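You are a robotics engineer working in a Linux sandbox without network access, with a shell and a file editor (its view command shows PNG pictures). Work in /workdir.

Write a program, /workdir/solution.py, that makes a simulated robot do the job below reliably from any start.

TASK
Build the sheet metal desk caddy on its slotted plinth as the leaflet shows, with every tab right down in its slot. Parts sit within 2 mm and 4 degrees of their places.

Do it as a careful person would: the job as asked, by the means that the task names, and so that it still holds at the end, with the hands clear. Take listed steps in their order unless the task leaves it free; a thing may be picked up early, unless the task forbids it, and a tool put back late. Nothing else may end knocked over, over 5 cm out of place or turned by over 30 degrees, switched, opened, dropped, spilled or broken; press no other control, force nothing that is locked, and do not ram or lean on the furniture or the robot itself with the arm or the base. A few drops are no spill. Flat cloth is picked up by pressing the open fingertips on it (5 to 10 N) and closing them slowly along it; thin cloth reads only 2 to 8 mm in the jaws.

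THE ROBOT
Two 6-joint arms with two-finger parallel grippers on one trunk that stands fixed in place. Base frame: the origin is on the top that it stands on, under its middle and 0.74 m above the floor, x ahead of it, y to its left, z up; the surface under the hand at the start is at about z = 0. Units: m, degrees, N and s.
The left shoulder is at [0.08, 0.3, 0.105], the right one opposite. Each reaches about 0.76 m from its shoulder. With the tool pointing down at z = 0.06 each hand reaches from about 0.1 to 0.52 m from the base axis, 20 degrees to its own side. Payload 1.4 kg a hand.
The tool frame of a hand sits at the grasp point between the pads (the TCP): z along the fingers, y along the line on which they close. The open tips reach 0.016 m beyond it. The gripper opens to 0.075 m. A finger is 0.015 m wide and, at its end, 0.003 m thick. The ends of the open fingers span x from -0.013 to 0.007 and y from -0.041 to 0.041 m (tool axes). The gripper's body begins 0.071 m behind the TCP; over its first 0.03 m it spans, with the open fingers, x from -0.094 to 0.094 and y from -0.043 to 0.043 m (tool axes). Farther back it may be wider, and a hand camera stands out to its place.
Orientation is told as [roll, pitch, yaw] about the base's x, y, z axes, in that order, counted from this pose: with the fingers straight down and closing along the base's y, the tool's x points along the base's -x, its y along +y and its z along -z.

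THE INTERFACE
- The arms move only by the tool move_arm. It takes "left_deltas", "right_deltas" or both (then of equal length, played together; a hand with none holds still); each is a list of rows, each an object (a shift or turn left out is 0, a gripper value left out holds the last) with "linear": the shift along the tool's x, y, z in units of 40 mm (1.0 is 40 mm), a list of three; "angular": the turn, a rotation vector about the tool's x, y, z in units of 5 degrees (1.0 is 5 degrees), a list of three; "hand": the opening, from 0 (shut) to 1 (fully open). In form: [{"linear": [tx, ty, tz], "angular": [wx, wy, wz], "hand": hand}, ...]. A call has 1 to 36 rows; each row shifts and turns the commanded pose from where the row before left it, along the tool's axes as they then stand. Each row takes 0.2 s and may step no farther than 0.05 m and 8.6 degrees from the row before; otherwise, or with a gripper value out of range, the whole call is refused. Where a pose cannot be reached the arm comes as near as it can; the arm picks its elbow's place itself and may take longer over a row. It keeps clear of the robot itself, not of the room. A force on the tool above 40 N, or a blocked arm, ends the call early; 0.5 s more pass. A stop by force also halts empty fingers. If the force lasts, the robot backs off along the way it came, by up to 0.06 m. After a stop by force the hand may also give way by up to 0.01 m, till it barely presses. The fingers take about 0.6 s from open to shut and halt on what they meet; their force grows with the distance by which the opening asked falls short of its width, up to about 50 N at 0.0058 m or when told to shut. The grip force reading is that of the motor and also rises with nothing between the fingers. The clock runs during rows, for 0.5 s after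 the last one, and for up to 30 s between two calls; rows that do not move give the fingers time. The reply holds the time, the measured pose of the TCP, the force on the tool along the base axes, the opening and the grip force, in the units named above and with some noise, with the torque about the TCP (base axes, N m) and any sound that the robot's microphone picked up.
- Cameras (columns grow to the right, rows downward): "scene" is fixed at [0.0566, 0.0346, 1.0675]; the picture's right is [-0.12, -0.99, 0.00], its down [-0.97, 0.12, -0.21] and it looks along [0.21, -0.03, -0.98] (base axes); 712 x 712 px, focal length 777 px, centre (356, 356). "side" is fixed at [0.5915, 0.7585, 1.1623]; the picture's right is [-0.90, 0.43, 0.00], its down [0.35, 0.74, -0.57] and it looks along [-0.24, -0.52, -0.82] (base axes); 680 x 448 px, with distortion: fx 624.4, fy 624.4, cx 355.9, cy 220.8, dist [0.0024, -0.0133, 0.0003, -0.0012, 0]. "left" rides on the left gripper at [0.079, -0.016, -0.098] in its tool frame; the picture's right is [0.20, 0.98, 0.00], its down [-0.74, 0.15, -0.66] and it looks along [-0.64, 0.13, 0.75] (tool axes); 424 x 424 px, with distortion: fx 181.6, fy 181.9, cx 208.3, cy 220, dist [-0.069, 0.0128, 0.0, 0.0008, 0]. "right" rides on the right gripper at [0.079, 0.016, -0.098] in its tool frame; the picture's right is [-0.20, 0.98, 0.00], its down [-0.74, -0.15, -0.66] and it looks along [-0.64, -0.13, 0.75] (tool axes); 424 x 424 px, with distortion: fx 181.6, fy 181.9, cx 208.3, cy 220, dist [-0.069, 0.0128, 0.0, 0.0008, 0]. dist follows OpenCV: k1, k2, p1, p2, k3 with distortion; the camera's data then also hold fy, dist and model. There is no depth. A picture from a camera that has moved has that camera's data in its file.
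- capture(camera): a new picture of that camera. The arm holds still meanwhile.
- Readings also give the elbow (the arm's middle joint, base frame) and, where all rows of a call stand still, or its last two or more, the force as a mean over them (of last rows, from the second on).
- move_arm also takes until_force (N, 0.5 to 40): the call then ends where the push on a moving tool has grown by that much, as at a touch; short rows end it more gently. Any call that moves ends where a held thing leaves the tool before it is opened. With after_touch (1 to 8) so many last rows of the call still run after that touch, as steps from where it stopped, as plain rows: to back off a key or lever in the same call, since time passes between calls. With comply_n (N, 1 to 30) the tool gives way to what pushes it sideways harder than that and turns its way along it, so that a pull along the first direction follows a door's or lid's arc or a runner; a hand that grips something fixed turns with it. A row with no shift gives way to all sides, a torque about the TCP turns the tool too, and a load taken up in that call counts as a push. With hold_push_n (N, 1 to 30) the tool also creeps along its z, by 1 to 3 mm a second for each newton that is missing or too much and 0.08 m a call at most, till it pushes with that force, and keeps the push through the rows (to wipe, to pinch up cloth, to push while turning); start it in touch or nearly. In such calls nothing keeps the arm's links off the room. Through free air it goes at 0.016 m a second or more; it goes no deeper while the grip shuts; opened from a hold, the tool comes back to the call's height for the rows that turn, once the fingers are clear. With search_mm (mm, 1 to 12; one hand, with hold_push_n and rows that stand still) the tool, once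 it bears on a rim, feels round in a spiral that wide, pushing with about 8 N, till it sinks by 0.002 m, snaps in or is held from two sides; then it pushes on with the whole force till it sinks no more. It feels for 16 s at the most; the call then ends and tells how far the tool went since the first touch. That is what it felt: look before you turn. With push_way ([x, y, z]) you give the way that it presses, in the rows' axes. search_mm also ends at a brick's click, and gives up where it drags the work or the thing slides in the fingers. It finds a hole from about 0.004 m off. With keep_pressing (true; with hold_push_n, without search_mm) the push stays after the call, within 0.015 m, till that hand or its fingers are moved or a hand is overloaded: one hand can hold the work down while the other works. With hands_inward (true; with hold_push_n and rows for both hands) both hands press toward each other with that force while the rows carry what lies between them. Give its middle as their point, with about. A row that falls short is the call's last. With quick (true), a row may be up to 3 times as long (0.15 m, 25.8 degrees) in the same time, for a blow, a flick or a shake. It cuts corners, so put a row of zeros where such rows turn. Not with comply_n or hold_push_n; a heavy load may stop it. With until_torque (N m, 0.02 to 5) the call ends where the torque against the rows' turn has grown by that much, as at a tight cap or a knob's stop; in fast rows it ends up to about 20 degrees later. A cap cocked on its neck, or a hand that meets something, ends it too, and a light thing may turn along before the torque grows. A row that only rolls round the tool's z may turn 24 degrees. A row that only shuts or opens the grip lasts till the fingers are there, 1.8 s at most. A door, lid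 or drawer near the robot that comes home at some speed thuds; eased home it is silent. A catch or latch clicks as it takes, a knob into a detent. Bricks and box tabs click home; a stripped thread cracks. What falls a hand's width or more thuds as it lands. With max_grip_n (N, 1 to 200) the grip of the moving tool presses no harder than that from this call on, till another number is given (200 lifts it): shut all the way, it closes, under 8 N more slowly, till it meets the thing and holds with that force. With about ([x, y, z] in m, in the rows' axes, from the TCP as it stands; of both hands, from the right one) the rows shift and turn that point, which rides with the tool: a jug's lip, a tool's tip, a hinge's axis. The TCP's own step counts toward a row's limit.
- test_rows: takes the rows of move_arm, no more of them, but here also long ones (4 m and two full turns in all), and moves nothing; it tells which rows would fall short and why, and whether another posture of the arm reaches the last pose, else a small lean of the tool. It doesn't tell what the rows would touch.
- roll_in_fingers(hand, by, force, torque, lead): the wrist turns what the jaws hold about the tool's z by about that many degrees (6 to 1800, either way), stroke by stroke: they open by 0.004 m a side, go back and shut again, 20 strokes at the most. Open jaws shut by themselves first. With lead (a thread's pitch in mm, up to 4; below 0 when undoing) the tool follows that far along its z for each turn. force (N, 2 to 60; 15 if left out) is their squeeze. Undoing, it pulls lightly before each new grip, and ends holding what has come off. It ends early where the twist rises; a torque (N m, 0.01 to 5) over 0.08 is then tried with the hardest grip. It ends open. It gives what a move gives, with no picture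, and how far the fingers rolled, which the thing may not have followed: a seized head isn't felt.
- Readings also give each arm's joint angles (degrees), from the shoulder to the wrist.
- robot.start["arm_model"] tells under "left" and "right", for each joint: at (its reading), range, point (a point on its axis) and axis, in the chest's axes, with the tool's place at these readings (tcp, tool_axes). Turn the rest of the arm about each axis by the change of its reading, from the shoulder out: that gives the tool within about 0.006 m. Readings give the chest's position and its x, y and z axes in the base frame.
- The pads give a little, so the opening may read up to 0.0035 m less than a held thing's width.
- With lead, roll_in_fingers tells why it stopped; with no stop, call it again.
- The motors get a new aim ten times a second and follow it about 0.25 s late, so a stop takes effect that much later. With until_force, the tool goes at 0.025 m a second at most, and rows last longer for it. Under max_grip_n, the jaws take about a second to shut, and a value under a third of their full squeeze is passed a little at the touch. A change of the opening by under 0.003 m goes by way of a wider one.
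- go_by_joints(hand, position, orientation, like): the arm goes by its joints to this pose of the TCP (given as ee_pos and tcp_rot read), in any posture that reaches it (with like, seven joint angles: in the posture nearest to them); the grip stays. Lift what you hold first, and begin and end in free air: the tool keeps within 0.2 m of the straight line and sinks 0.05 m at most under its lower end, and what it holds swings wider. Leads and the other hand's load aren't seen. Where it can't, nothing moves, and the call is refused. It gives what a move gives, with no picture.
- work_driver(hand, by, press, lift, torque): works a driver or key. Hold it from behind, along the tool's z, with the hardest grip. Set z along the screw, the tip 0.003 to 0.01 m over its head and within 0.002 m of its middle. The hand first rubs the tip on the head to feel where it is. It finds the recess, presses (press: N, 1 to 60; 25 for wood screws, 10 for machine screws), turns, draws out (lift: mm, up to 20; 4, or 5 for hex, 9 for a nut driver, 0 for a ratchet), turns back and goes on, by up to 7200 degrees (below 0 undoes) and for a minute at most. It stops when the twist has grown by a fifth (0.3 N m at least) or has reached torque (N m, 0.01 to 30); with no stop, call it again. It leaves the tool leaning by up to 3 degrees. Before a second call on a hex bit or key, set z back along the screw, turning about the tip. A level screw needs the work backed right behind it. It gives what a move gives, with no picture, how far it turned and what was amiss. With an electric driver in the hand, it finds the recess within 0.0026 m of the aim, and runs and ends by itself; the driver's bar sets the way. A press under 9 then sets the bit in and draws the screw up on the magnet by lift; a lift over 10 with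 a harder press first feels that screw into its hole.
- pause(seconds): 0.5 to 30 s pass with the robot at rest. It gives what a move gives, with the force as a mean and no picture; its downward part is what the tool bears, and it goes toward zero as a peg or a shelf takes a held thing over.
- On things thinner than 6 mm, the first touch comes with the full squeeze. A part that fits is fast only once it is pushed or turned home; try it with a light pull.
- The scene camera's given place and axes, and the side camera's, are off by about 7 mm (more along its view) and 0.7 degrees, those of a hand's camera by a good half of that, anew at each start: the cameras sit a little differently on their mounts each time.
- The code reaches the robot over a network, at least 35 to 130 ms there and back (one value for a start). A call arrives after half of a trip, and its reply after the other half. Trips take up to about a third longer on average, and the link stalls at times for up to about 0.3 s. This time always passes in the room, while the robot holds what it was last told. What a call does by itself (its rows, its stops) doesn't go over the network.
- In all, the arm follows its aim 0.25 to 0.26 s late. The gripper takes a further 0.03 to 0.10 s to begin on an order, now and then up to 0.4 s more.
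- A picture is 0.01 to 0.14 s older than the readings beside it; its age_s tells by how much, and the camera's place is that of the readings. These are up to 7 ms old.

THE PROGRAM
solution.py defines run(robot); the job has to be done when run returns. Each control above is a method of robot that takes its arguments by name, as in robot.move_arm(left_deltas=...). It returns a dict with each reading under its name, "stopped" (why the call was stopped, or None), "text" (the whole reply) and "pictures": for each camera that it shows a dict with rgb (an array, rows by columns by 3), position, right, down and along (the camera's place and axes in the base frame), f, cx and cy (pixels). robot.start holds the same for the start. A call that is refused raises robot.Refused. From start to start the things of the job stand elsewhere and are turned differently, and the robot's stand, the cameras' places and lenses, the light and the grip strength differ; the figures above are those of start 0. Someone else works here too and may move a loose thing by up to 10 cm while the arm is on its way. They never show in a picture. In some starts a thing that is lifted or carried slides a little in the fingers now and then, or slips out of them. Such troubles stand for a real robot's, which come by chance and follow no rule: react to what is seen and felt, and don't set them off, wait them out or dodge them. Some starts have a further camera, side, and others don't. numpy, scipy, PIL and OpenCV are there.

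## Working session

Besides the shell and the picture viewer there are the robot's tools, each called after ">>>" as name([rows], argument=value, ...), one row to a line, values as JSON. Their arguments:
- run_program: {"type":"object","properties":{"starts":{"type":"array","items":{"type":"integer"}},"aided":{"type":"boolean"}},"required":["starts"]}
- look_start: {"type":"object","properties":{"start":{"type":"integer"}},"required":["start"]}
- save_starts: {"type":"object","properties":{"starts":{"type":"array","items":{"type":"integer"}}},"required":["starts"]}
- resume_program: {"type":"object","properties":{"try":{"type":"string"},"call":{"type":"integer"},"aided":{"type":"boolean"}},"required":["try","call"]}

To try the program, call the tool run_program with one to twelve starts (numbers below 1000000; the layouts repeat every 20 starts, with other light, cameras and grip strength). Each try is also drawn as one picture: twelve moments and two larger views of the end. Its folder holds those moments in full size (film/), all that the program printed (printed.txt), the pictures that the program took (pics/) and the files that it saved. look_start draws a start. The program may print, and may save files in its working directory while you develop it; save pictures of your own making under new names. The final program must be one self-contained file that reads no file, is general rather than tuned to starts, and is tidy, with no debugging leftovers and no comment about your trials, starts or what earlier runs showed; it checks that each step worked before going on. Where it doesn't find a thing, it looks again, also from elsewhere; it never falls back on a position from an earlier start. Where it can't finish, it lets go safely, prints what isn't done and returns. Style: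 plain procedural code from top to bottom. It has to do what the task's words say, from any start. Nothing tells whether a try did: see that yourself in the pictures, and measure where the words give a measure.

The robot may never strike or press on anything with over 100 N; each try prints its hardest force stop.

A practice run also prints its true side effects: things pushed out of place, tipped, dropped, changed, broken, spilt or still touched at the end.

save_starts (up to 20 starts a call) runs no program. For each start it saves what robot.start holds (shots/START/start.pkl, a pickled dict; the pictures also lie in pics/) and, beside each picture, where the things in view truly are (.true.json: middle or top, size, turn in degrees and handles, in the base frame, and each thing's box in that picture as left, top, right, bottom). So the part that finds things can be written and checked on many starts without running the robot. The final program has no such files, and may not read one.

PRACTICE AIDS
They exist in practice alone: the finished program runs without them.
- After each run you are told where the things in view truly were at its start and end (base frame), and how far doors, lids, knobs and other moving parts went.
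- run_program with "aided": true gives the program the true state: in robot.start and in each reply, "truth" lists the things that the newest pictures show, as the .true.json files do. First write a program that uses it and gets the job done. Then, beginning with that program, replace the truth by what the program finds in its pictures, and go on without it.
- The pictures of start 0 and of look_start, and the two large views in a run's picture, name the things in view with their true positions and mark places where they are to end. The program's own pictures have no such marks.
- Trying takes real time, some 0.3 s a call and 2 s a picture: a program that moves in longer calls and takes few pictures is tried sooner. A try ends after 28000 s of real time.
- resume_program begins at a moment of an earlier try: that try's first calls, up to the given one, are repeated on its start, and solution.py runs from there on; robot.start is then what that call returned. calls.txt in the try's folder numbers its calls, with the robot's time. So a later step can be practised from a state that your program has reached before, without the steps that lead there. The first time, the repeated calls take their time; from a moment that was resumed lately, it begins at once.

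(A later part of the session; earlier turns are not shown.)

>>> run_program(starts=[0,1,2,3])

```text
start 0: the program ran to its end; ended at 368 s after 250 calls; force stops 0; side effects: none; picture: runs/017_start0/film.png
truly, at the start (base frame, m): slotted plinth middle [0.247, 0.019, 0.009], turned -28.0 degrees; tall letter pocket middle [0.359, 0.397, 0.047], turned -65.0 degrees; note pocket middle [0.519, -0.236, 0.029], turned 78.0 degrees; tall pen tube middle [0.291, -0.234, 0.049], turned 64.0 degrees; middle pen tube middle [0.287, 0.218, 0.039], turned -174.0 degrees; short pen tube middle [0.422, -0.326, 0.029], turned -33.0 degrees; clip well middle [0.212, 0.222, 0.016], turned -75.0 degrees; ticket pocket middle [0.41, -0.165, 0.023], turned 133.0 degrees; leaflet middle [0.57, 0.094, 0.133], turned -87.0 degrees
truly, at the end (base frame, m): slotted plinth middle [0.247, 0.019, 0.009], turned -28.0 degrees; tall letter pocket middle [0.208, 0.069, 0.057], turned -28.0 degrees; note pocket middle [0.186, 0.027, 0.039], turned -28.0 degrees; tall pen tube middle [0.272, 0.041, 0.059], turned -118.0 degrees; middle pen tube middle [0.304, 0.024, 0.049], turned 152.0 degrees; short pen tube middle [0.336, 0.008, 0.039], turned -118.0 degrees; clip well middle [0.252, -0.011, 0.026], turned -28.0 degrees; ticket pocket middle [0.301, -0.039, 0.033], turned -28.0 degrees
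 DEV seated after 2 misses
[217] DEV gap 8.0 7.998445605183882
[220] DEV left 0.61 0.85 99
[220] DEV asm 0.75 0.94 564 [-0.97 -0.76  2.5  -0.44 -0.17  0.07]
[220] DEV check [-1.46 -1.27 -1.52 -2.08 -0.52  0.66] [-1.39 -1.56 -1.51]
[220] ==== BUILD ticket pocket cpu 41
[221] DEV travel left 2 [-1.76 -0.79 -2.22  0.54 -0.56 -0.15]
[222] DEV stage 2 2 1.8785766386985778
[222] DEV plan ticket pocket right 0.002 [ 0.  14.5 38.4  0.  -0.   0. ] True t 319.6
[222] DEV gap 8.0 8.0
[223] DEV travel right 1 [ 2.44  2.85 -0.88  0.03  0.3   0.29]
[224] DEV pick 0.96 0.99 [ 47.26 -80.62  -5.94   0.19  -0.26  -3.89]
[224] The ticket pocket: things don't stand as they did.
[225] DEV travel right 1 [-1.58  3.16  2.25 -0.19  0.14 -0.97]
[226] DEV stage 2 2 1.8216818594932556
[226] DEV plan ticket pocket right 0.002 [ 0.  14.5 38.4  0.  -0.   0. ] True t 332.3
[226] DEV gap 8.0 8.0
[227] DEV travel right 1 [ 3.46  1.61 -3.08  0.43 -0.01  0.76]
[228] DEV pick 0.95 0.96 [ 1.66  7.16 -2.93  0.25 -0.23  0.79]
[230] DEV pick 0.94 0.87 [ 2.62  7.17 -3.33 -0.01 -0.4   0.52]
[232] DEV down [-0.85 -1.79 -3.71  0.83 -0.07 -0.22]
[233] DEV down [-1.17  0.13  1.33  0.12 -0.13 -0.1 ]
[235] DEV lifted 0.0011
[236] DEV fresh 0.70 0.97 114 None
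[236] DEV held 0.70 0.97 114 [ 0.17 -0.14 -0.3   0.22  0.65 -0.01]
[236] DEV stage 2 1 0.6004094
[236] DEV goes to True [ 0.301 -0.035  0.018] 0.6
[237] DEV travel right 2 [-1.26  0.95 -2.3  -0.3   0.15  0.14]
[238] DEV held 0.77 0.95 112 [ 0.06 -0.04  0.14 -0.06 -0.14  0.01]
[238] DEV asm 0.72 0.90 722 [-3.07 -4.56 -1.4  -0.27  0.4   0.75]
[238] DEV sight [10.26  0.19 25.67  0.54 -0.49 -0.9 ] tips [10.32  0.27 25.67] F [3.7 2.  0.7]
[239] DEV hover [-0.15  0.42 17.88  0.   -0.43  0.07]
[240] DEV hover [-0.6  -0.34 14.37 -0.11 -0.13 -0.04]
[241] DEV   bear 9.4 sank 8.5 [2.9 1.2 1. ]
[242] DEV   bear 3.5 sank 3.3 [-0.1  0.2  0.5]
[243] DEV   bear 3.5 sank 3.2 [1.  0.1 2.2]
[244] DEV   bear 3.5 sank 0.3 [2.6 1.8 3.8]
[245] DEV held 0.76 0.96 70 [-0.13 -0.04  0.2   0.05  0.06 -0.04]
[245] DEV asm 0.67 0.87 694 [-0.72  0.14 -1.   -0.09  0.48  0.19]
[245] DEV sight [ 0.29  0.01 -0.82 -0.07 -0.26 -0.04] tips [ 0.33  0.   -0.82] F [2.6 1.8 3.8]
[245] DEV seated after 0 misses
[246] DEV gap 6.5 6.461324402884995
[249] DEV left 0.65 0.89 117
[249] DEV asm 0.71 0.90 778 [ 0.82 -0.2  -0.86 -0.16  0.46 -0.09]
[249] DEV check [ 0.54  0.01 -1.06  0.2  -0.58 -0.08] [ 0.62  0.03 -1.06]
[250] DEV travel right 1 [-0.27  0.21  0.68 -0.54  0.42  0.46]
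cpu 47 calls 251

start 1: the program ran to its end; ended at 404 s after 309 calls; force stops 0; side effects: dc tube tall is still touched; dc tube mid is still touched; picture: runs/017_start1/film.png
truly, at the start (base frame, m): slotted plinth middle [0.388, -0.057, 0.009], turned 80.0 degrees; tall letter pocket middle [0.208, -0.069, 0.047], turned 78.0 degrees; note pocket middle [0.446, -0.516, 0.029], turned 31.0 degrees; tall pen tube middle [0.35, -0.31, 0.049], turned 5.0 degrees; middle pen tube middle [0.374, 0.168, 0.039], turned 31.0 degrees; short pen tube middle [0.26, -0.176, 0.029], turned -129.0 degrees; clip well middle [0.458, 0.196, 0.016], turned -141.0 degrees; ticket pocket middle [0.268, -0.27, 0.023], turned -113.0 degrees; leaflet middle [0.606, -0.092, 0.133], turned -89.0 degrees
truly, at the end (base frame, m): slotted plinth middle [0.388, -0.057, 0.009], turned 80.0 degrees; tall letter pocket middle [0.352, -0.109, 0.057], turned 80.0 degrees; note pocket middle [0.399, -0.117, 0.039], turned 80.0 degrees; tall pen tube middle [0.322, 0.382, 0.27], turned -162.0 degrees; middle pen tube middle [0.296, 0.374, 0.247], turned 107.0 degrees; short pen tube middle [0.26, -0.176, 0.029], turned -129.0 degrees; clip well middle [0.458, 0.196, 0.016], turned -141.0 degrees; ticket pocket middle [0.268, -0.27, 0.023], turned -113.0 degrees
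0.03]
[285] DEV asm 0.39 0.50 155 [ 1.51 -1.57 -0.15 -1.   -0.01  0.43]
[286] The middle pen tube: the plinth doesn't show where it was.
[286] DEV stage 5 2 1.2006397
[286] DEV goes to True [0.371 0.012 0.018] 1.2
[287] DEV travel left 1 [-1.64  0.32 -2.41 -0.17 -0.02 -0.  ]
[288] DEV held 0.57 0.87 128 [-0.01  0.   -0.01 -0.03 -0.08  0.05]
[288] DEV asm 0.38 0.54 175 [ 1.79 -1.44  0.25  0.14  0.06  0.11]
[289] The middle pen tube: the plinth doesn't show where it was.
[289] DEV stage 5 2 1.1964965
[289] DEV goes to True [0.371 0.012 0.018] 1.2
[290] DEV travel left 1 [-0.37  0.26 -2.53 -0.09 -0.    0.05]
[291] DEV held 0.59 0.88 129 [ 0.05 -0.01 -0.04  0.   -0.01 -0.02]
[291] DEV asm 0.39 0.55 181 [ 1.82 -1.72  0.18 -0.4   0.08  0.22]
[291] DEV sight [-2.11  9.94 25.31  0.03  0.26 -0.21] tips [-2.15  9.94 25.31] F [ 2.4 -3.3  0.1]
[292] DEV hover [ 0.73  1.26 18.97 -0.22 -0.06 -0.27]
[293] DEV hover [ 1.5  -3.29 15.54 -0.46 -0.47  0.1 ]
[294] DEV hover [-0.13 -1.71 11.78 -0.07 -0.07  0.03]
[295] DEV hover [-0.31 -0.34 12.51 -0.08  0.03  0.11]
[296] DEV   bear 7.5 sank 0.6 [ 1.9 -2.4  3.7]
[297] DEV held 0.59 0.86 126 [-0.07  0.01  0.06  0.01 -0.01 -0.03]
[297] DEV asm 0.44 0.55 129 [-0.6   0.97 -0.36  0.37 -0.14 -0.2 ]
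[297] DEV sight [ 0.87  0.26 11.03 -0.54 -1.13  0.41] tips [ 1.03  0.18 11.03] F [ 1.9 -2.4  3.7]
[297] DEV miss [ 1.18 -0.54] step [-0.83  0.1 ] lift 13.6
[298] DEV   up [ 0.37  4.15 17.1  -0.15  0.39 -0.28]
[300] DEV   bear 7.1 sank 0.6 [ 1.5 -0.8  3.5]
[301] DEV held 0.58 0.83 122 [ 0.07 -0.02 -0.02  0.02  0.08  0.04]
[301] DEV asm 0.44 0.54 119 [-1.43  0.71 -0.27  0.3   0.09 -0.15]
[302] The middle pen tube: the plinth doesn't show where it was.
[302] DEV stage 5 2 1.1952941
[302] DEV goes to True [0.372 0.013 0.018] 1.2
[303] DEV travel left 1 [-1.85 -1.13  3.02  0.62  0.47 -0.14]
[304] DEV held 0.61 0.87 128 [-0.04  0.03  0.03 -0.   -0.06 -0.  ]
[304] DEV asm 0.40 0.53 164 [ 0.4  -0.74  0.46 -1.24 -0.08  0.12]
[305] The middle pen tube: the plinth doesn't show where it was.
[305] DEV stage 5 2 1.2009199
[305] DEV goes to True [0.372 0.013 0.018] 1.2
[306] DEV travel left 1 [-0.86 -0.15 -0.73  0.22  0.41 -0.14]
[307] DEV held 0.60 0.87 128 [ 0.02 -0.02 -0.01  0.    0.04 -0.01]
[307] DEV asm 0.40 0.51 170 [ 0.61 -1.09 -0.19 -0.6  -0.11  0.33]
[308] The middle pen tube: the plinth doesn't show where it was.
[308] Not done: the middle pen tube won't go into its seat
[309] DEV travel left 1 [3.86 1.54 2.05 1.11 1.33 0.08]
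cpu 87 calls 310

start 2: the program ran to its end; ended at 322 s after 229 calls; force stops 0; side effects: none; picture: runs/017_start2/film.png
truly, at the start (base frame, m): slotted plinth middle [0.284, -0.051, 0.009], turned 40.0 degrees; tall letter pocket middle [0.381, 0.183, 0.047], turned 0.0 degrees; note pocket middle [0.421, -0.261, 0.029], turned 64.0 degrees; tall pen tube middle [0.366, -0.388, 0.049], turned -167.0 degrees; middle pen tube middle [0.22, 0.149, 0.039], turned -101.0 degrees; short pen tube middle [0.482, -0.553, 0.029], turned 43.0 degrees; clip well middle [0.366, 0.26, 0.016], turned -38.0 degrees; ticket pocket middle [0.483, -0.356, 0.023], turned 58.0 degrees; leaflet middle [0.628, -0.122, 0.133], turned -90.0 degrees; longest green die segment middle [0.403, 0.64, 0.044], turned -90.0 degrees
truly, at the end (base frame, m): slotted plinth middle [0.284, -0.051, 0.009], turned 40.0 degrees; tall letter pocket middle [0.222, -0.068, 0.057], turned 40.0 degrees; note pocket middle [0.253, -0.104, 0.039], turned 40.0 degrees; tall pen tube middle [0.273, -0.019, 0.059], turned -140.0 degrees; middle pen tube middle [0.301, 0.004, 0.049], turned 40.0 degrees; short pen tube middle [0.328, 0.027, 0.039], turned 129.0 degrees; clip well middle [0.314, -0.059, 0.026], turned -140.0 degrees; ticket pocket middle [0.359, -0.023, 0.033], turned 40.0 degrees

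[198] DEV stage 2 5 1.7133265267478095
[198] DEV plan ticket pocket right 0.002 [-0.91 14.5  32.94  0.   -7.5   0.  ] True t 282.6
[198] DEV gap 8.0 8.0
[199] DEV travel right 1 [-2.25 -0.37 -2.84  0.71 -0.06  0.13]
[200] DEV pick 0.97 0.92 [ 1.27  2.78 -2.08 -0.15  0.62  0.54]
[202] DEV down [ 1.2   0.21 -1.43  0.22 -0.19 -0.12]
[204] DEV lifted 0.0013
[205] DEV fresh 0.69 0.92 104 None
[205] DEV held 0.69 0.92 104 [-0.08 -0.21 -0.02  0.08  0.06 -0.17]
[205] DEV stage 2 1 1.1156675
[205] DEV goes to True [ 0.356 -0.027  0.018] 1.1
[206] DEV travel right 1 [ 0.77 -0.93 -1.86  0.03  0.02 -0.38]
[207] DEV held 0.84 0.97 110 [-0.02 -0.05  0.17  0.02  0.   -0.05]
[207] DEV asm 0.70 0.85 665 [ 1.86  3.06  1.52 -0.19 -0.28 -0.22]
[207] DEV sight [ 3.63 -7.32 21.83  0.07  0.3   0.57] tips [ 3.59 -7.31 21.83] F [-1.1 -1.7 -0.1]
[208] DEV hover [ 1.15  1.46 13.08 -0.4   0.14 -0.28]
[209] DEV hover [ 0.48  0.41 13.73 -0.18  0.13 -0.06]
[210] DEV   bear 8.7 sank 6.3 [0.6 0.6 1.7]
[211] DEV   bear 3.5 sank 0.2 [2.4 2.2 3. ]
[212] DEV held 0.79 0.97 92 [ 0.02  0.03 -0.18 -0.03 -0.07  0.09]
[212] DEV asm 0.66 0.86 641 [-0.05 -0.95  1.58 -0.13 -0.28  0.03]
[212] DEV sight [-0.58  1.11  7.45 -0.2  -0.2  -0.06] tips [-0.56  1.09  7.46] F [2.4 2.2 3. ]
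[212] DEV miss [-0.89  1.21] step [ 0.9  -0.85] lift 13.3
[213] DEV   up [ 0.48  1.34 17.01 -0.5  -0.29 -0.  ]
[215] DEV   bear 10.6 sank 8.1 [1.4 2.2 2.9]
[216] DEV   bear 3.5 sank 0.2 [1.4 3.1 5.4]
[217] DEV held 0.74 0.96 99 [ 0.03  0.04 -0.09 -0.01 -0.01  0.02]
[217] DEV asm 0.67 0.86 588 [-0.12 -0.23  1.44 -0.11 -0.28 -0.21]
[217] DEV sight [ 1.43  1.41  7.49 -0.12 -0.5  -0.09] tips [1.5  1.39 7.49] F [1.4 3.1 5.4]
[217] DEV miss [1.15 1.53] step [-0.52 -1.21] lift 16.4
[218] DEV   up [ 0.27  1.68 12.95 -0.21 -0.1  -0.01]
[220] DEV   bear 6.5 sank 6.2 [-0.3  0.6  0.2]
[221] DEV   bear 3.5 sank 4.0 [-0.5  0.7  0.5]
[222] DEV   bear 3.5 sank 1.9 [2.  3.4 3.1]
[223] DEV   bear 3.5 sank 0.4 [0.8 1.7 4.7]
[224] DEV held 0.69 0.93 68 [-0.06 -0.06  0.16 -0.04  0.09 -0.05]
[224] DEV asm 0.66 0.85 542 [-0.56  0.53  1.59 -0.04 -0.27 -0.02]
[224] DEV sight [ 0.92  0.01 -0.66  0.05 -0.06  0.43] tips [ 0.94  0.01 -0.66] F [0.8 1.7 4.7]
[224] DEV seated after 2 misses
[225] DEV gap 2.5 2.5
[228] DEV left 0.74 0.91 93
[228] DEV asm 0.70 0.89 723 [ 0.23 -0.27  2.04 -0.15 -0.35  0.23]
[228] DEV check [ 0.75 -0.2  -0.92 -0.13 -0.38  0.17] [ 0.8  -0.22 -0.92]
[229] DEV travel right 1 [-2.67  0.72 -0.86 -0.21 -0.1   0.33]
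cpu 47 calls 230

start 3: the program ran to its end; ended at 598 s after 331 calls; force stops 0; side effects: none; picture: runs/017_start3/film.png
truly, at the start (base frame, m): slotted plinth middle [0.329, -0.158, 0.009], turned -11.0 degrees; tall letter pocket middle [0.526, 0.132, 0.047], turned 73.0 degrees; note pocket middle [0.36, -0.299, 0.029], turned 163.0 degrees; tall pen tube middle [0.415, -0.399, 0.049], turned -112.0 degrees; middle pen tube middle [0.26, 0.078, 0.039], turned 43.0 degrees; short pen tube middle [0.233, -0.512, 0.029], turned -77.0 degrees; clip well middle [0.348, 0.065, 0.016], turned 34.0 degrees; ticket pocket middle [0.398, -0.489, 0.023], turned -161.0 degrees; leaflet middle [0.606, -0.169, 0.133], turned -86.0 degrees; longest green die segment middle [0.403, 0.64, 0.044], turned -90.0 degrees
truly, at the end (base frame, m): slotted plinth middle [0.329, -0.158, 0.009], turned -11.0 degrees; tall letter pocket middle [0.277, -0.121, 0.057], turned -11.0 degrees; note pocket middle [0.268, -0.168, 0.039], turned -11.0 degrees; tall pen tube middle [0.346, -0.13, 0.059], turned -101.0 degrees; middle pen tube middle [0.382, -0.137, 0.049], turned 79.0 degrees; short pen tube middle [0.417, -0.143, 0.039], turned -101.0 degrees; clip well middle [0.342, -0.186, 0.026], turned -11.0 degrees; ticket pocket middle [0.398, -0.198, 0.033], turned -11.0 degrees; longest green die segment middle [0.403, 0.64, 0.044], turned -90.0 degrees; leaflet middle [0.606, -0.169, 0.133], turned -86.0 degrees
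24.88] F [-0.9 -0.8 -1.5]
[301] DEV hover [-0.44  0.04 13.67 -0.19  0.52  0.23]
[302] DEV   bear 8.7 sank 5.5 [1.9 0.  3.7]
[303] DEV   bear 3.5 sank 0.2 [2.6 0.2 5.4]
[304] DEV held 0.80 0.95 161 [ 0.05  0.03  0.07 -0.05 -0.08  0.01]
[304] DEV asm 0.72 0.91 575 [-0.11  0.87 -0.66  0.11 -0.36 -0.24]
[304] DEV sight [-0.99 -0.08  7.81 -0.25  0.75  0.47] tips [-1.09 -0.11  7.81] F [2.6 0.2 5.4]
[304] DEV miss [-1.07 -0.32] step [0.75 0.5 ] lift 16.1
[305] DEV   up [-1.85  0.76 15.84 -0.79  0.51  0.17]
[307] DEV   bear 9.0 sank 6.6 [0.7 0.4 1.8]
[308] DEV   bear 3.5 sank 0.3 [2.5 0.6 4.3]
[309] DEV held 0.79 0.95 161 [ 0.02  0.01  0.02 -0.12 -0.1   0.01]
[309] DEV asm 0.72 0.92 587 [ 0.62 -0.74 -0.68  0.14 -0.4  -0.22]
[309] DEV sight [-0.78  2.9   7.77  0.13  0.    0.5 ] tips [-0.78  2.92  7.77] F [2.5 0.6 4.3]
[309] DEV miss [-0.76  2.77] step [ 0.53 -1.66] lift 14.6
[310] DEV   up [-2.43  1.58 13.27 -0.4   0.17  0.16]
[312] DEV   bear 6.5 sank 3.9 [0.6 0.5 1.5]
[313] DEV   bear 3.5 sank 0.2 [2.9 0.7 4.9]
[314] DEV held 0.77 0.96 163 [-0.04  0.02  0.04 -0.1   0.04 -0.02]
[314] DEV asm 0.72 0.93 589 [-0.36  0.44 -0.57  0.05 -0.4  -0.08]
[314] DEV sight [-0.69  2.24  7.53  0.19  0.02  0.51] tips [-0.69  2.27  7.53] F [2.9 0.7 4.9]
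[314] DEV miss [-0.66  1.97] step [ 0.46 -1.1 ] lift 15.6
[315] DEV   up [-3.29  0.27 13.92 -0.66  0.47  0.14]
[317] DEV   bear 7.4 sank 4.3 [1.9 1.4 2.3]
[318] DEV   bear 3.5 sank 0.4 [2.8 0.8 5.1]
[319] DEV held 0.77 0.95 155 [-0.02  0.03 -0.04  0.04  0.04 -0.01]
[319] DEV asm 0.72 0.92 580 [-0.52  0.89 -0.75  0.06 -0.39  0.08]
[319] DEV sight [-0.96  0.92  7.52  0.08 -0.21 -0.01] tips [-0.93  0.94  7.52] F [2.8 0.8 5.1]
[319] DEV miss [-0.91  0.61] step [ 0.64 -0.15] lift 15.9
[320] DEV   up [-1.8   0.24 16.15 -0.43  0.17  0.08]
[322] DEV   bear 9.6 sank 9.3 [-1.7 -1.7 -0.6]
[323] DEV   bear 3.5 sank 2.3 [-0.2  0.5  0.8]
[324] DEV   bear 3.5 sank 2.0 [1.6 1.5 1.5]
[325] DEV   bear 3.5 sank 0.5 [2.3 1.3 5.7]
[326] DEV held 0.77 0.94 119 [-0.02  0.05 -0.07  0.16  0.13  0.06]
[326] DEV asm 0.72 0.91 542 [-0.65  0.56 -0.63  0.1  -0.33  0.01]
[326] DEV sight [ 0.44  0.57 -0.4  -0.14 -0.31  0.  ] tips [ 0.49  0.55 -0.4 ] F [2.3 1.3 5.7]
[326] DEV seated after 4 misses
[327] DEV gap 7.5 7.5
[330] DEV left 0.81 0.93 167
[330] DEV asm 0.72 0.94 744 [-0.17 -0.02  0.01 -0.03 -0.21  0.16]
[330] DEV check [ 0.26  0.59 -0.3  -0.1   0.09 -0.13] [ 0.25  0.58 -0.3 ]
[331] DEV travel right 1 [-3.16  1.03 -1.61 -0.56 -0.65 -0.57]
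cpu 189 calls 332
```

```bash
cd /workdir; ls; ls runs | tail -8; cat runs/017_start1/printed.txt | cut -c1-220 | head -150
```

```text
dev
pics
runs
shots
solution.py
src
start0
v
016_start0
016_start1
016_start2
016_start3
017_start0
017_start1
017_start2
017_start3
[2] DEV travel left 1 [-0.21 -0.19 -2.29  0.23  0.5   0.15]
[4] DEV travel right 1 [ 0.81 -0.86 -3.44  0.53  0.5   0.15]
[6] DEV travel left 1 [ 2.32  2.38 -1.68 -0.57 -0.1  -0.48]
[7] DEV calib left [-38.  19. -17.  62.   1.  12.] 223
[8] DEV travel left 1 [-1.18 -2.32  3.58 -0.07 -0.    0.73]
[9] DEV calib left [-45.  11.  -4.  67.   2. -79.] 227
[10] DEV travel left 1 [-1.29 -0.8  -0.25  0.18  0.01 -0.92]
[11] DEV calib left [-64. -13.  18.  64.   5.  91.] 226
[12] DEV travel left 1 [-1.08 -1.56  3.1   0.69 -0.2   0.9 ]
[13] DEV travel right 1 [ 2.26  0.99 -2.12 -0.49 -0.23 -0.38]
[14] DEV calib right [ 34.  26. -25.  81.  -8.  19.] 228
[15] DEV travel right 1 [-0.44 -0.12  2.34 -0.12  0.54  0.26]
[16] DEV calib right [ 24.  21. -18.  69.  11. -50.] 211
[17] DEV travel right 1 [-0.76 -2.44 -0.71  0.18 -0.61  0.14]
[18] DEV calib right [ 73.  -1.  12.  68. -28. -34.] 203
[19] DEV travel right 1 [ 0.95 -3.   -1.31  0.54 -0.5  -0.52]
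[19] DEV offsets [ 4.1  0.3  0.5  3.  -1.4  1.3  3.4 -0.3  0.1 -5.2 -0.3 -1.5] [ 0.3981 -0.0386] 83.3 worst [0.2 0.4 0.4 0.5 0.3 1.5]
[20] ==== BUILD tall letter pocket cpu 5
[21] DEV stage 2 1 0.8469144593344794
[21] DEV plan tall letter pocket right 0.002 [-0.91 19.5  79.94  0.   -7.5   0.  ] True t 46.1
[21] DEV gap 8.0 8.0
[22] DEV travel right 2 [-3.47  0.02 -5.47 -0.04 -0.94  0.64]
[23] DEV pick 0.94 0.89 [ 2.51 -1.1  -1.7   0.31 -0.36  0.97]
[25] DEV lost tall letter pocket (0.8304537534713745, np.float64(0.8090909090909091))
[25] The tall letter pocket: it doesn't show where it was.
[26] DEV travel right 1 [-0.17 -0.24  2.87  0.55  0.02 -0.48]
[27] DEV stage 2 2 1.0433746600151061
[27] DEV plan tall letter pocket left 0.002 [  2.68  19.5   79.47  35.12   0.   176.54] True t 61.2
[27] DEV gap 8.0 8.0
[28] DEV travel left 2 [-0.65  1.7  -5.25 -0.15 -0.57 -1.08]
[29] DEV pick 0.98 0.89 [-4.26  1.58 -0.44  0.14  0.27 -0.38]
[31] DEV pick 0.98 0.89 [-4.27  1.55 -0.19  0.17  0.27 -0.44]
[33] DEV down [ 0.28  0.84  0.6   0.13  0.14 -0.38]
[35] DEV lifted 0.0014
[36] DEV fresh 0.70 0.91 192 None
[36] DEV held 0.70 0.91 192 [ 0.13  0.18 -0.91  0.15 -0.14 -0.08]
[36] DEV stage 2 1 0.07155102
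[36] DEV goes to True [ 0.365 -0.093  0.018] 0.1
[37] DEV travel left 2 [-3.02 -0.64 -4.58 -0.23 -0.26  0.1 ]
[38] DEV held 0.70 0.85 180 [-0.01  0.11  0.27  0.1   0.03  0.01]
[38] DEV asm 0.54 0.63 45 [-0.79 -0.35 -0.52 -0.01 -0.02  0.11]
[38] DEV sight [-0.5   2.1  28.14 -0.16  0.24 -0.12] tips [-0.54  2.08 28.15] F [ 0.  -1.  -0.4]
[39] DEV hover [ 0.2   1.36 17.82  0.21 -0.26 -0.09]
[40] DEV hover [-0.3   0.23 10.99  0.3  -0.25 -0.03]
[41] DEV   bear 6.0 sank 8.3 [ 1.  -1.   0.1]
[42] DEV   bear 3.5 sank 0.8 [ 0.8 -1.4  1. ]
[43] DEV   bear 3.5 sank 0.3 [ 2.9 -4.1  2.8]
[44] DEV held 0.68 0.85 162 [ 0.05 -0.07 -0.1  -0.03 -0.01  0.01]
[44] DEV asm 0.48 0.61 42 [-0.23 -0.78  0.51  0.24  0.07  0.88]
[44] DEV sight [-0.13  1.08  0.28 -0.31  0.02 -0.88] tips [-0.16  1.03  0.29] F [ 2.9 -4.1  2.8]
[44] DEV seated after 0 misses
[45] DEV gap 8.0 8.0
[48] DEV left 0.68 0.88 257
[48] DEV asm 0.53 0.60 49 [-0.14  0.53  0.53  0.06  0.03 -0.74]
[48] DEV check [-0.42  0.05 -0.59 -0.01  0.34 -0.19] [-0.47  0.04 -0.59]
[48] ==== BUILD note pocket cpu 14
[49] DEV travel left 1 [-2.81 -2.17  2.96  1.05  0.26  0.1 ]
[50] DEV stage 2 2 1.3787496709823608
[50] DEV plan note pocket right 0.002 [ -2.68  19.5   44.47   0.   -22.5    0.  ] True t 95.1
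[50] DEV gap 8.0 8.0
[51] DEV travel right 1 [-0.65  4.77  1.96 -0.5   0.1   0.18]
[52] DEV pick 0.98 0.68 [-6.1   2.69 -1.02 -0.06 -0.4   0.19]
[54] DEV pick 0.98 0.80 [-3.46  2.96 -2.41  0.08  0.08  0.01]
[56] DEV down [-1.84  0.47 -1.35  0.3  -0.32 -0.24]
[58] DEV lifted 0.0009
[59] DEV fresh 0.79 0.89 175 None
[59] DEV held 0.79 0.89 175 [-0.87 -0.03  0.5  -0.18  0.29 -0.03]
[59] DEV stage 2 1 0.25058243
[59] DEV goes to True [ 0.414 -0.1    0.018] 0.3
[60] DEV travel right 2 [ 0.79 -1.76 -1.41  0.33  0.3   0.11]
[61] DEV fresh 0.65 0.82 160 was 0.65
[61] DEV held 0.65 0.81 159 [-0.05 -0.04  0.15 -0.03  0.05 -0.09]
[61] DEV asm 0.79 0.92 379 [ 3.74  2.92 -1.84  0.16 -0.13  0.05]
[61] DEV sight [ -4.27 -15.    24.24  -0.41   0.5   -0.07] tips [ -4.34 -15.05  24.26] F [3.5 1.6 0.5]
[62] DEV hover [-1.01 -0.36 15.61 -0.04  0.46 -0.05]
[63] DEV   bear 10.6 sank 7.4 [ 0.8 -0.2 -0.2]
[64] DEV   bear 3.5 sank 0.5 [1.2 0.9 4. ]
[65] DEV held 0.66 0.83 136 [ 0.03  0.02 -0.18 -0.04 -0.07  0.06]
[65] DEV asm 0.71 0.89 223 [ 3.49  0.52 -1.74  0.2  -0.07  0.32]
[65] DEV sight [-1.82 -1.43  8.33 -0.37  0.03 -0.43] tips [-1.84 -1.48  8.34] F [1.2 0.9 4. ]
[65] DEV miss [-1.61 -1.55] step [1.41 1.09] lift 14.0
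[66] DEV   up [-1.2   2.75 14.01  0.17  0.66 -0.39]
[68] DEV   bear 6.7 sank 6.0 [-2.  -0.6  0.7]
[69] DEV   bear 3.5 sank -0.0 [ 1.  -0.5  4.3]
[70] DEV held 0.64 0.81 128 [-0.01  0.03  0.02  0.02  0.   -0.01]
[70] DEV asm 0.73 0.91 228 [ 1.48 -1.73 -1.68  0.34 -0.24 -0.57]
[70] DEV sight [ 2.02  1.34  8.21 -0.4   0.08  0.64] tips [2.03 1.29 8.22] F [ 1.  -0.5  4.3]
[70] DEV miss [2.15 1.25] step [-1.23 -0.87] lift 14.4
[71] DEV   up [-0.67  2.99 12.06  0.16  0.89 -0.04]
[73] DEV   bear 4.8 sank 3.3 [-0.1 -0.1  2. ]
[74] DEV   bear 3.5 sank 0.1 [-2.  -0.5  2.5]
[75] DEV held 0.64 0.81 128 [-0.01 -0.03  0.04 -0.02  0.04  0.01]
[75] DEV asm 0.72 0.89 226 [ 2.71  0.09 -1.29  0.33 -0.22  0.1 ]
[75] DEV sight [ 1.1  -0.28  7.99 -0.24 -0.01 -0.09] tips [ 1.1  -0.32  8.  ] F [-2.  -0.5  2.5]
[75] DEV miss [ 1.06 -0.31] step [-0.6   0.21] lift 12.2
[76] DEV   up [-0.46  2.31 12.48  0.27  0.55 -0.04]
[78] DEV   bear 5.5 sank 5.6 [ 0.8  0.8 -0.2]
[79] DEV   bear 3.5 sank 3.6 [-1.2 -0.2 -1.4]
[80] DEV   bear 3.5 sank 2.4 [-1.   0.   1.1]
[81] DEV   bear 3.5 sank 0.1 [ 0.8 -0.3  4.2]
[82] DEV held 0.67 0.83 96 [ 0.02 -0.01 -0.04 -0.02 -0.04 -0.04]
[82] DEV asm 0.71 0.85 215 [ 2.2  -0.67 -1.21  0.36 -0.34 -0.45]
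[82] DEV sight [0.58 0.92 0.06 0.07 0.3  0.59] tips [0.56 0.93 0.05] F [ 0.8 -0.3  4.2]
[82] DEV seated after 3 misses
[84] DEV gap 8.0 8.0
[87] DEV left 0.65 0.82 138
[87] DEV asm 0.72 0.87 226 [ 1.16  0.37 -2.05  0.16 -0.05  0.6 ]
[87] DEV check [-0.19  0.3  -0.33  0.5  -0.05 -0.12] [-0.19  0.36 -0.35]
[87] ==== BUILD tall pen tube cpu 18
[88] DEV travel right 2 [-5.16 -1.33  0.73 -0.23 -0.3  -0.4 ]
[89] DEV stage 5 7 1.5543240308761597
[89] DEV plan tall pen tube right 0.032 [ -2.68   0.    84.47   0.   -22.5    0.  ] True t 142.3
[89] DEV gap 8.0 8.0
[90] DEV travel right 1 [ 2.02  0.32 -3.34 -0.36 -0.15  0.58]
[91] DEV pick 0.99 0.96 [-3.77  1.45 -3.77 -0.52 -0.03  0.88]
[93] DEV pick 0.99 0.91 [-3.24  0.31 -4.64 -0.73  0.33  1.24]
[95] DEV down [-1.97 -1.19 -0.22  0.12  0.17 -0.24]
[97] DEV lifted 0.0314
[98] DEV fresh 0.59 0.89 153 None
[98] DEV held 0.59 0.89 153 [ 0.58 -0.3  -1.53 -0.91  0.1   0.4 ]
[98] DEV stage 5 2 1.216351
[98] DEV goes to True [ 0.367 -0.024  0.018] 1.2
[99] DEV travel right 5 [-2.24 -1.89 -4.81  0.56  0.16  0.5 ]
[100] DEV held 0.67 0.80 107 [ 0.13 -0.02 -0.23 -0.1  -0.02  0.23]
[100] DEV asm 0.81 0.97 370 [ 4.23 -1.35 -1.33  0.19 -0.28 -0.21]
[100] DEV sight [ 4.22 -1.15 28.39 -0.36  0.39 -0.62] tips [ 4.17 -1.2  28.39] F [0.2 0.7 0.3]
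[101] DEV hover [ 0.42  1.33 11.08  0.24  0.64  0.23]
[102] DEV   bear 6.1 sank 2.0 [1.2 0.8 5.2]
[103] DEV   bear 3.5 sank -0.2 [1.9 1.6 4.7]
[104] DEV fresh 0.59 0.77 76 was 0.58
[104] DEV held 0.58 0.75 74 [-0.18 -0.04  0.33  0.04  0.19 -0.15]
[104] DEV asm 0.77 0.90 354 [-0.2  -1.13 -1.21  0.29 -0.33 -0.11]
[104] DEV sight [ 1.81  2.18  8.93 -0.25  0.4   0.49] tips [1.75 2.14 8.93] F [1.9 1.6 4.7]
[104] DEV miss [2.28 2.05] step [-1.32 -1.43] lift 14.9
[105] DEV   up [ 0.02  3.63 15.47  0.06  0.68  0.29]
[107] DEV   bear 7.5 sank 3.7 [2.1 1.4 3.2]
[108] DEV   bear 3.5 sank 0.2 [1.2 1.4 4.8]
[109] DEV held 0.57 0.75 72 [-0.02  0.01  0.01  0.05  0.05  0.04]
[109] DEV asm 0.75 0.92 364 [ 1.14 -0.41 -1.55  0.26 -0.27 -0.13]
[109] DEV sight [-0.65  1.17  9.13 -0.18 -0.1   0.36] tips [-0.63  1.15  9.13] F [1.2 1.4 4.8]
[109] DEV miss [0.07 1.04] step [ 0.23 -0.73] lift 15.0
[110] DEV   up [-1.36  1.32 15.84 -0.12  0.67  0.11]
[112] DEV   bear 7.7 sank 5.1 [-1.1 -1.2  1.1]
[113] DEV   bear 3.5 sank -0.0 [1.4 1.7 5.9]
[114] DEV held 0.56 0.78 74 [-0.02 -0.03  0.01  0.    0.02  0.06]
[114] DEV asm 0.81 0.94 349 [ 0.84 -0.69 -1.55  0.24 -0.27  0.09]
[114] DEV sight [-0.77  0.02  9.19  0.11  0.08  0.19] tips [-0.78  0.04  9.19] F [1.4 1.7 5.9]
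[114] DEV miss [-0.03 -0.07] step [ 0.44 -0.09] lift 16.4
[115] DEV   up [-1.16  0.1  16.08 -0.04  0.36 -0.1 ]
[117] DEV   bear 7.9 sank 4.1 [1.4 0.7 4.2]
```

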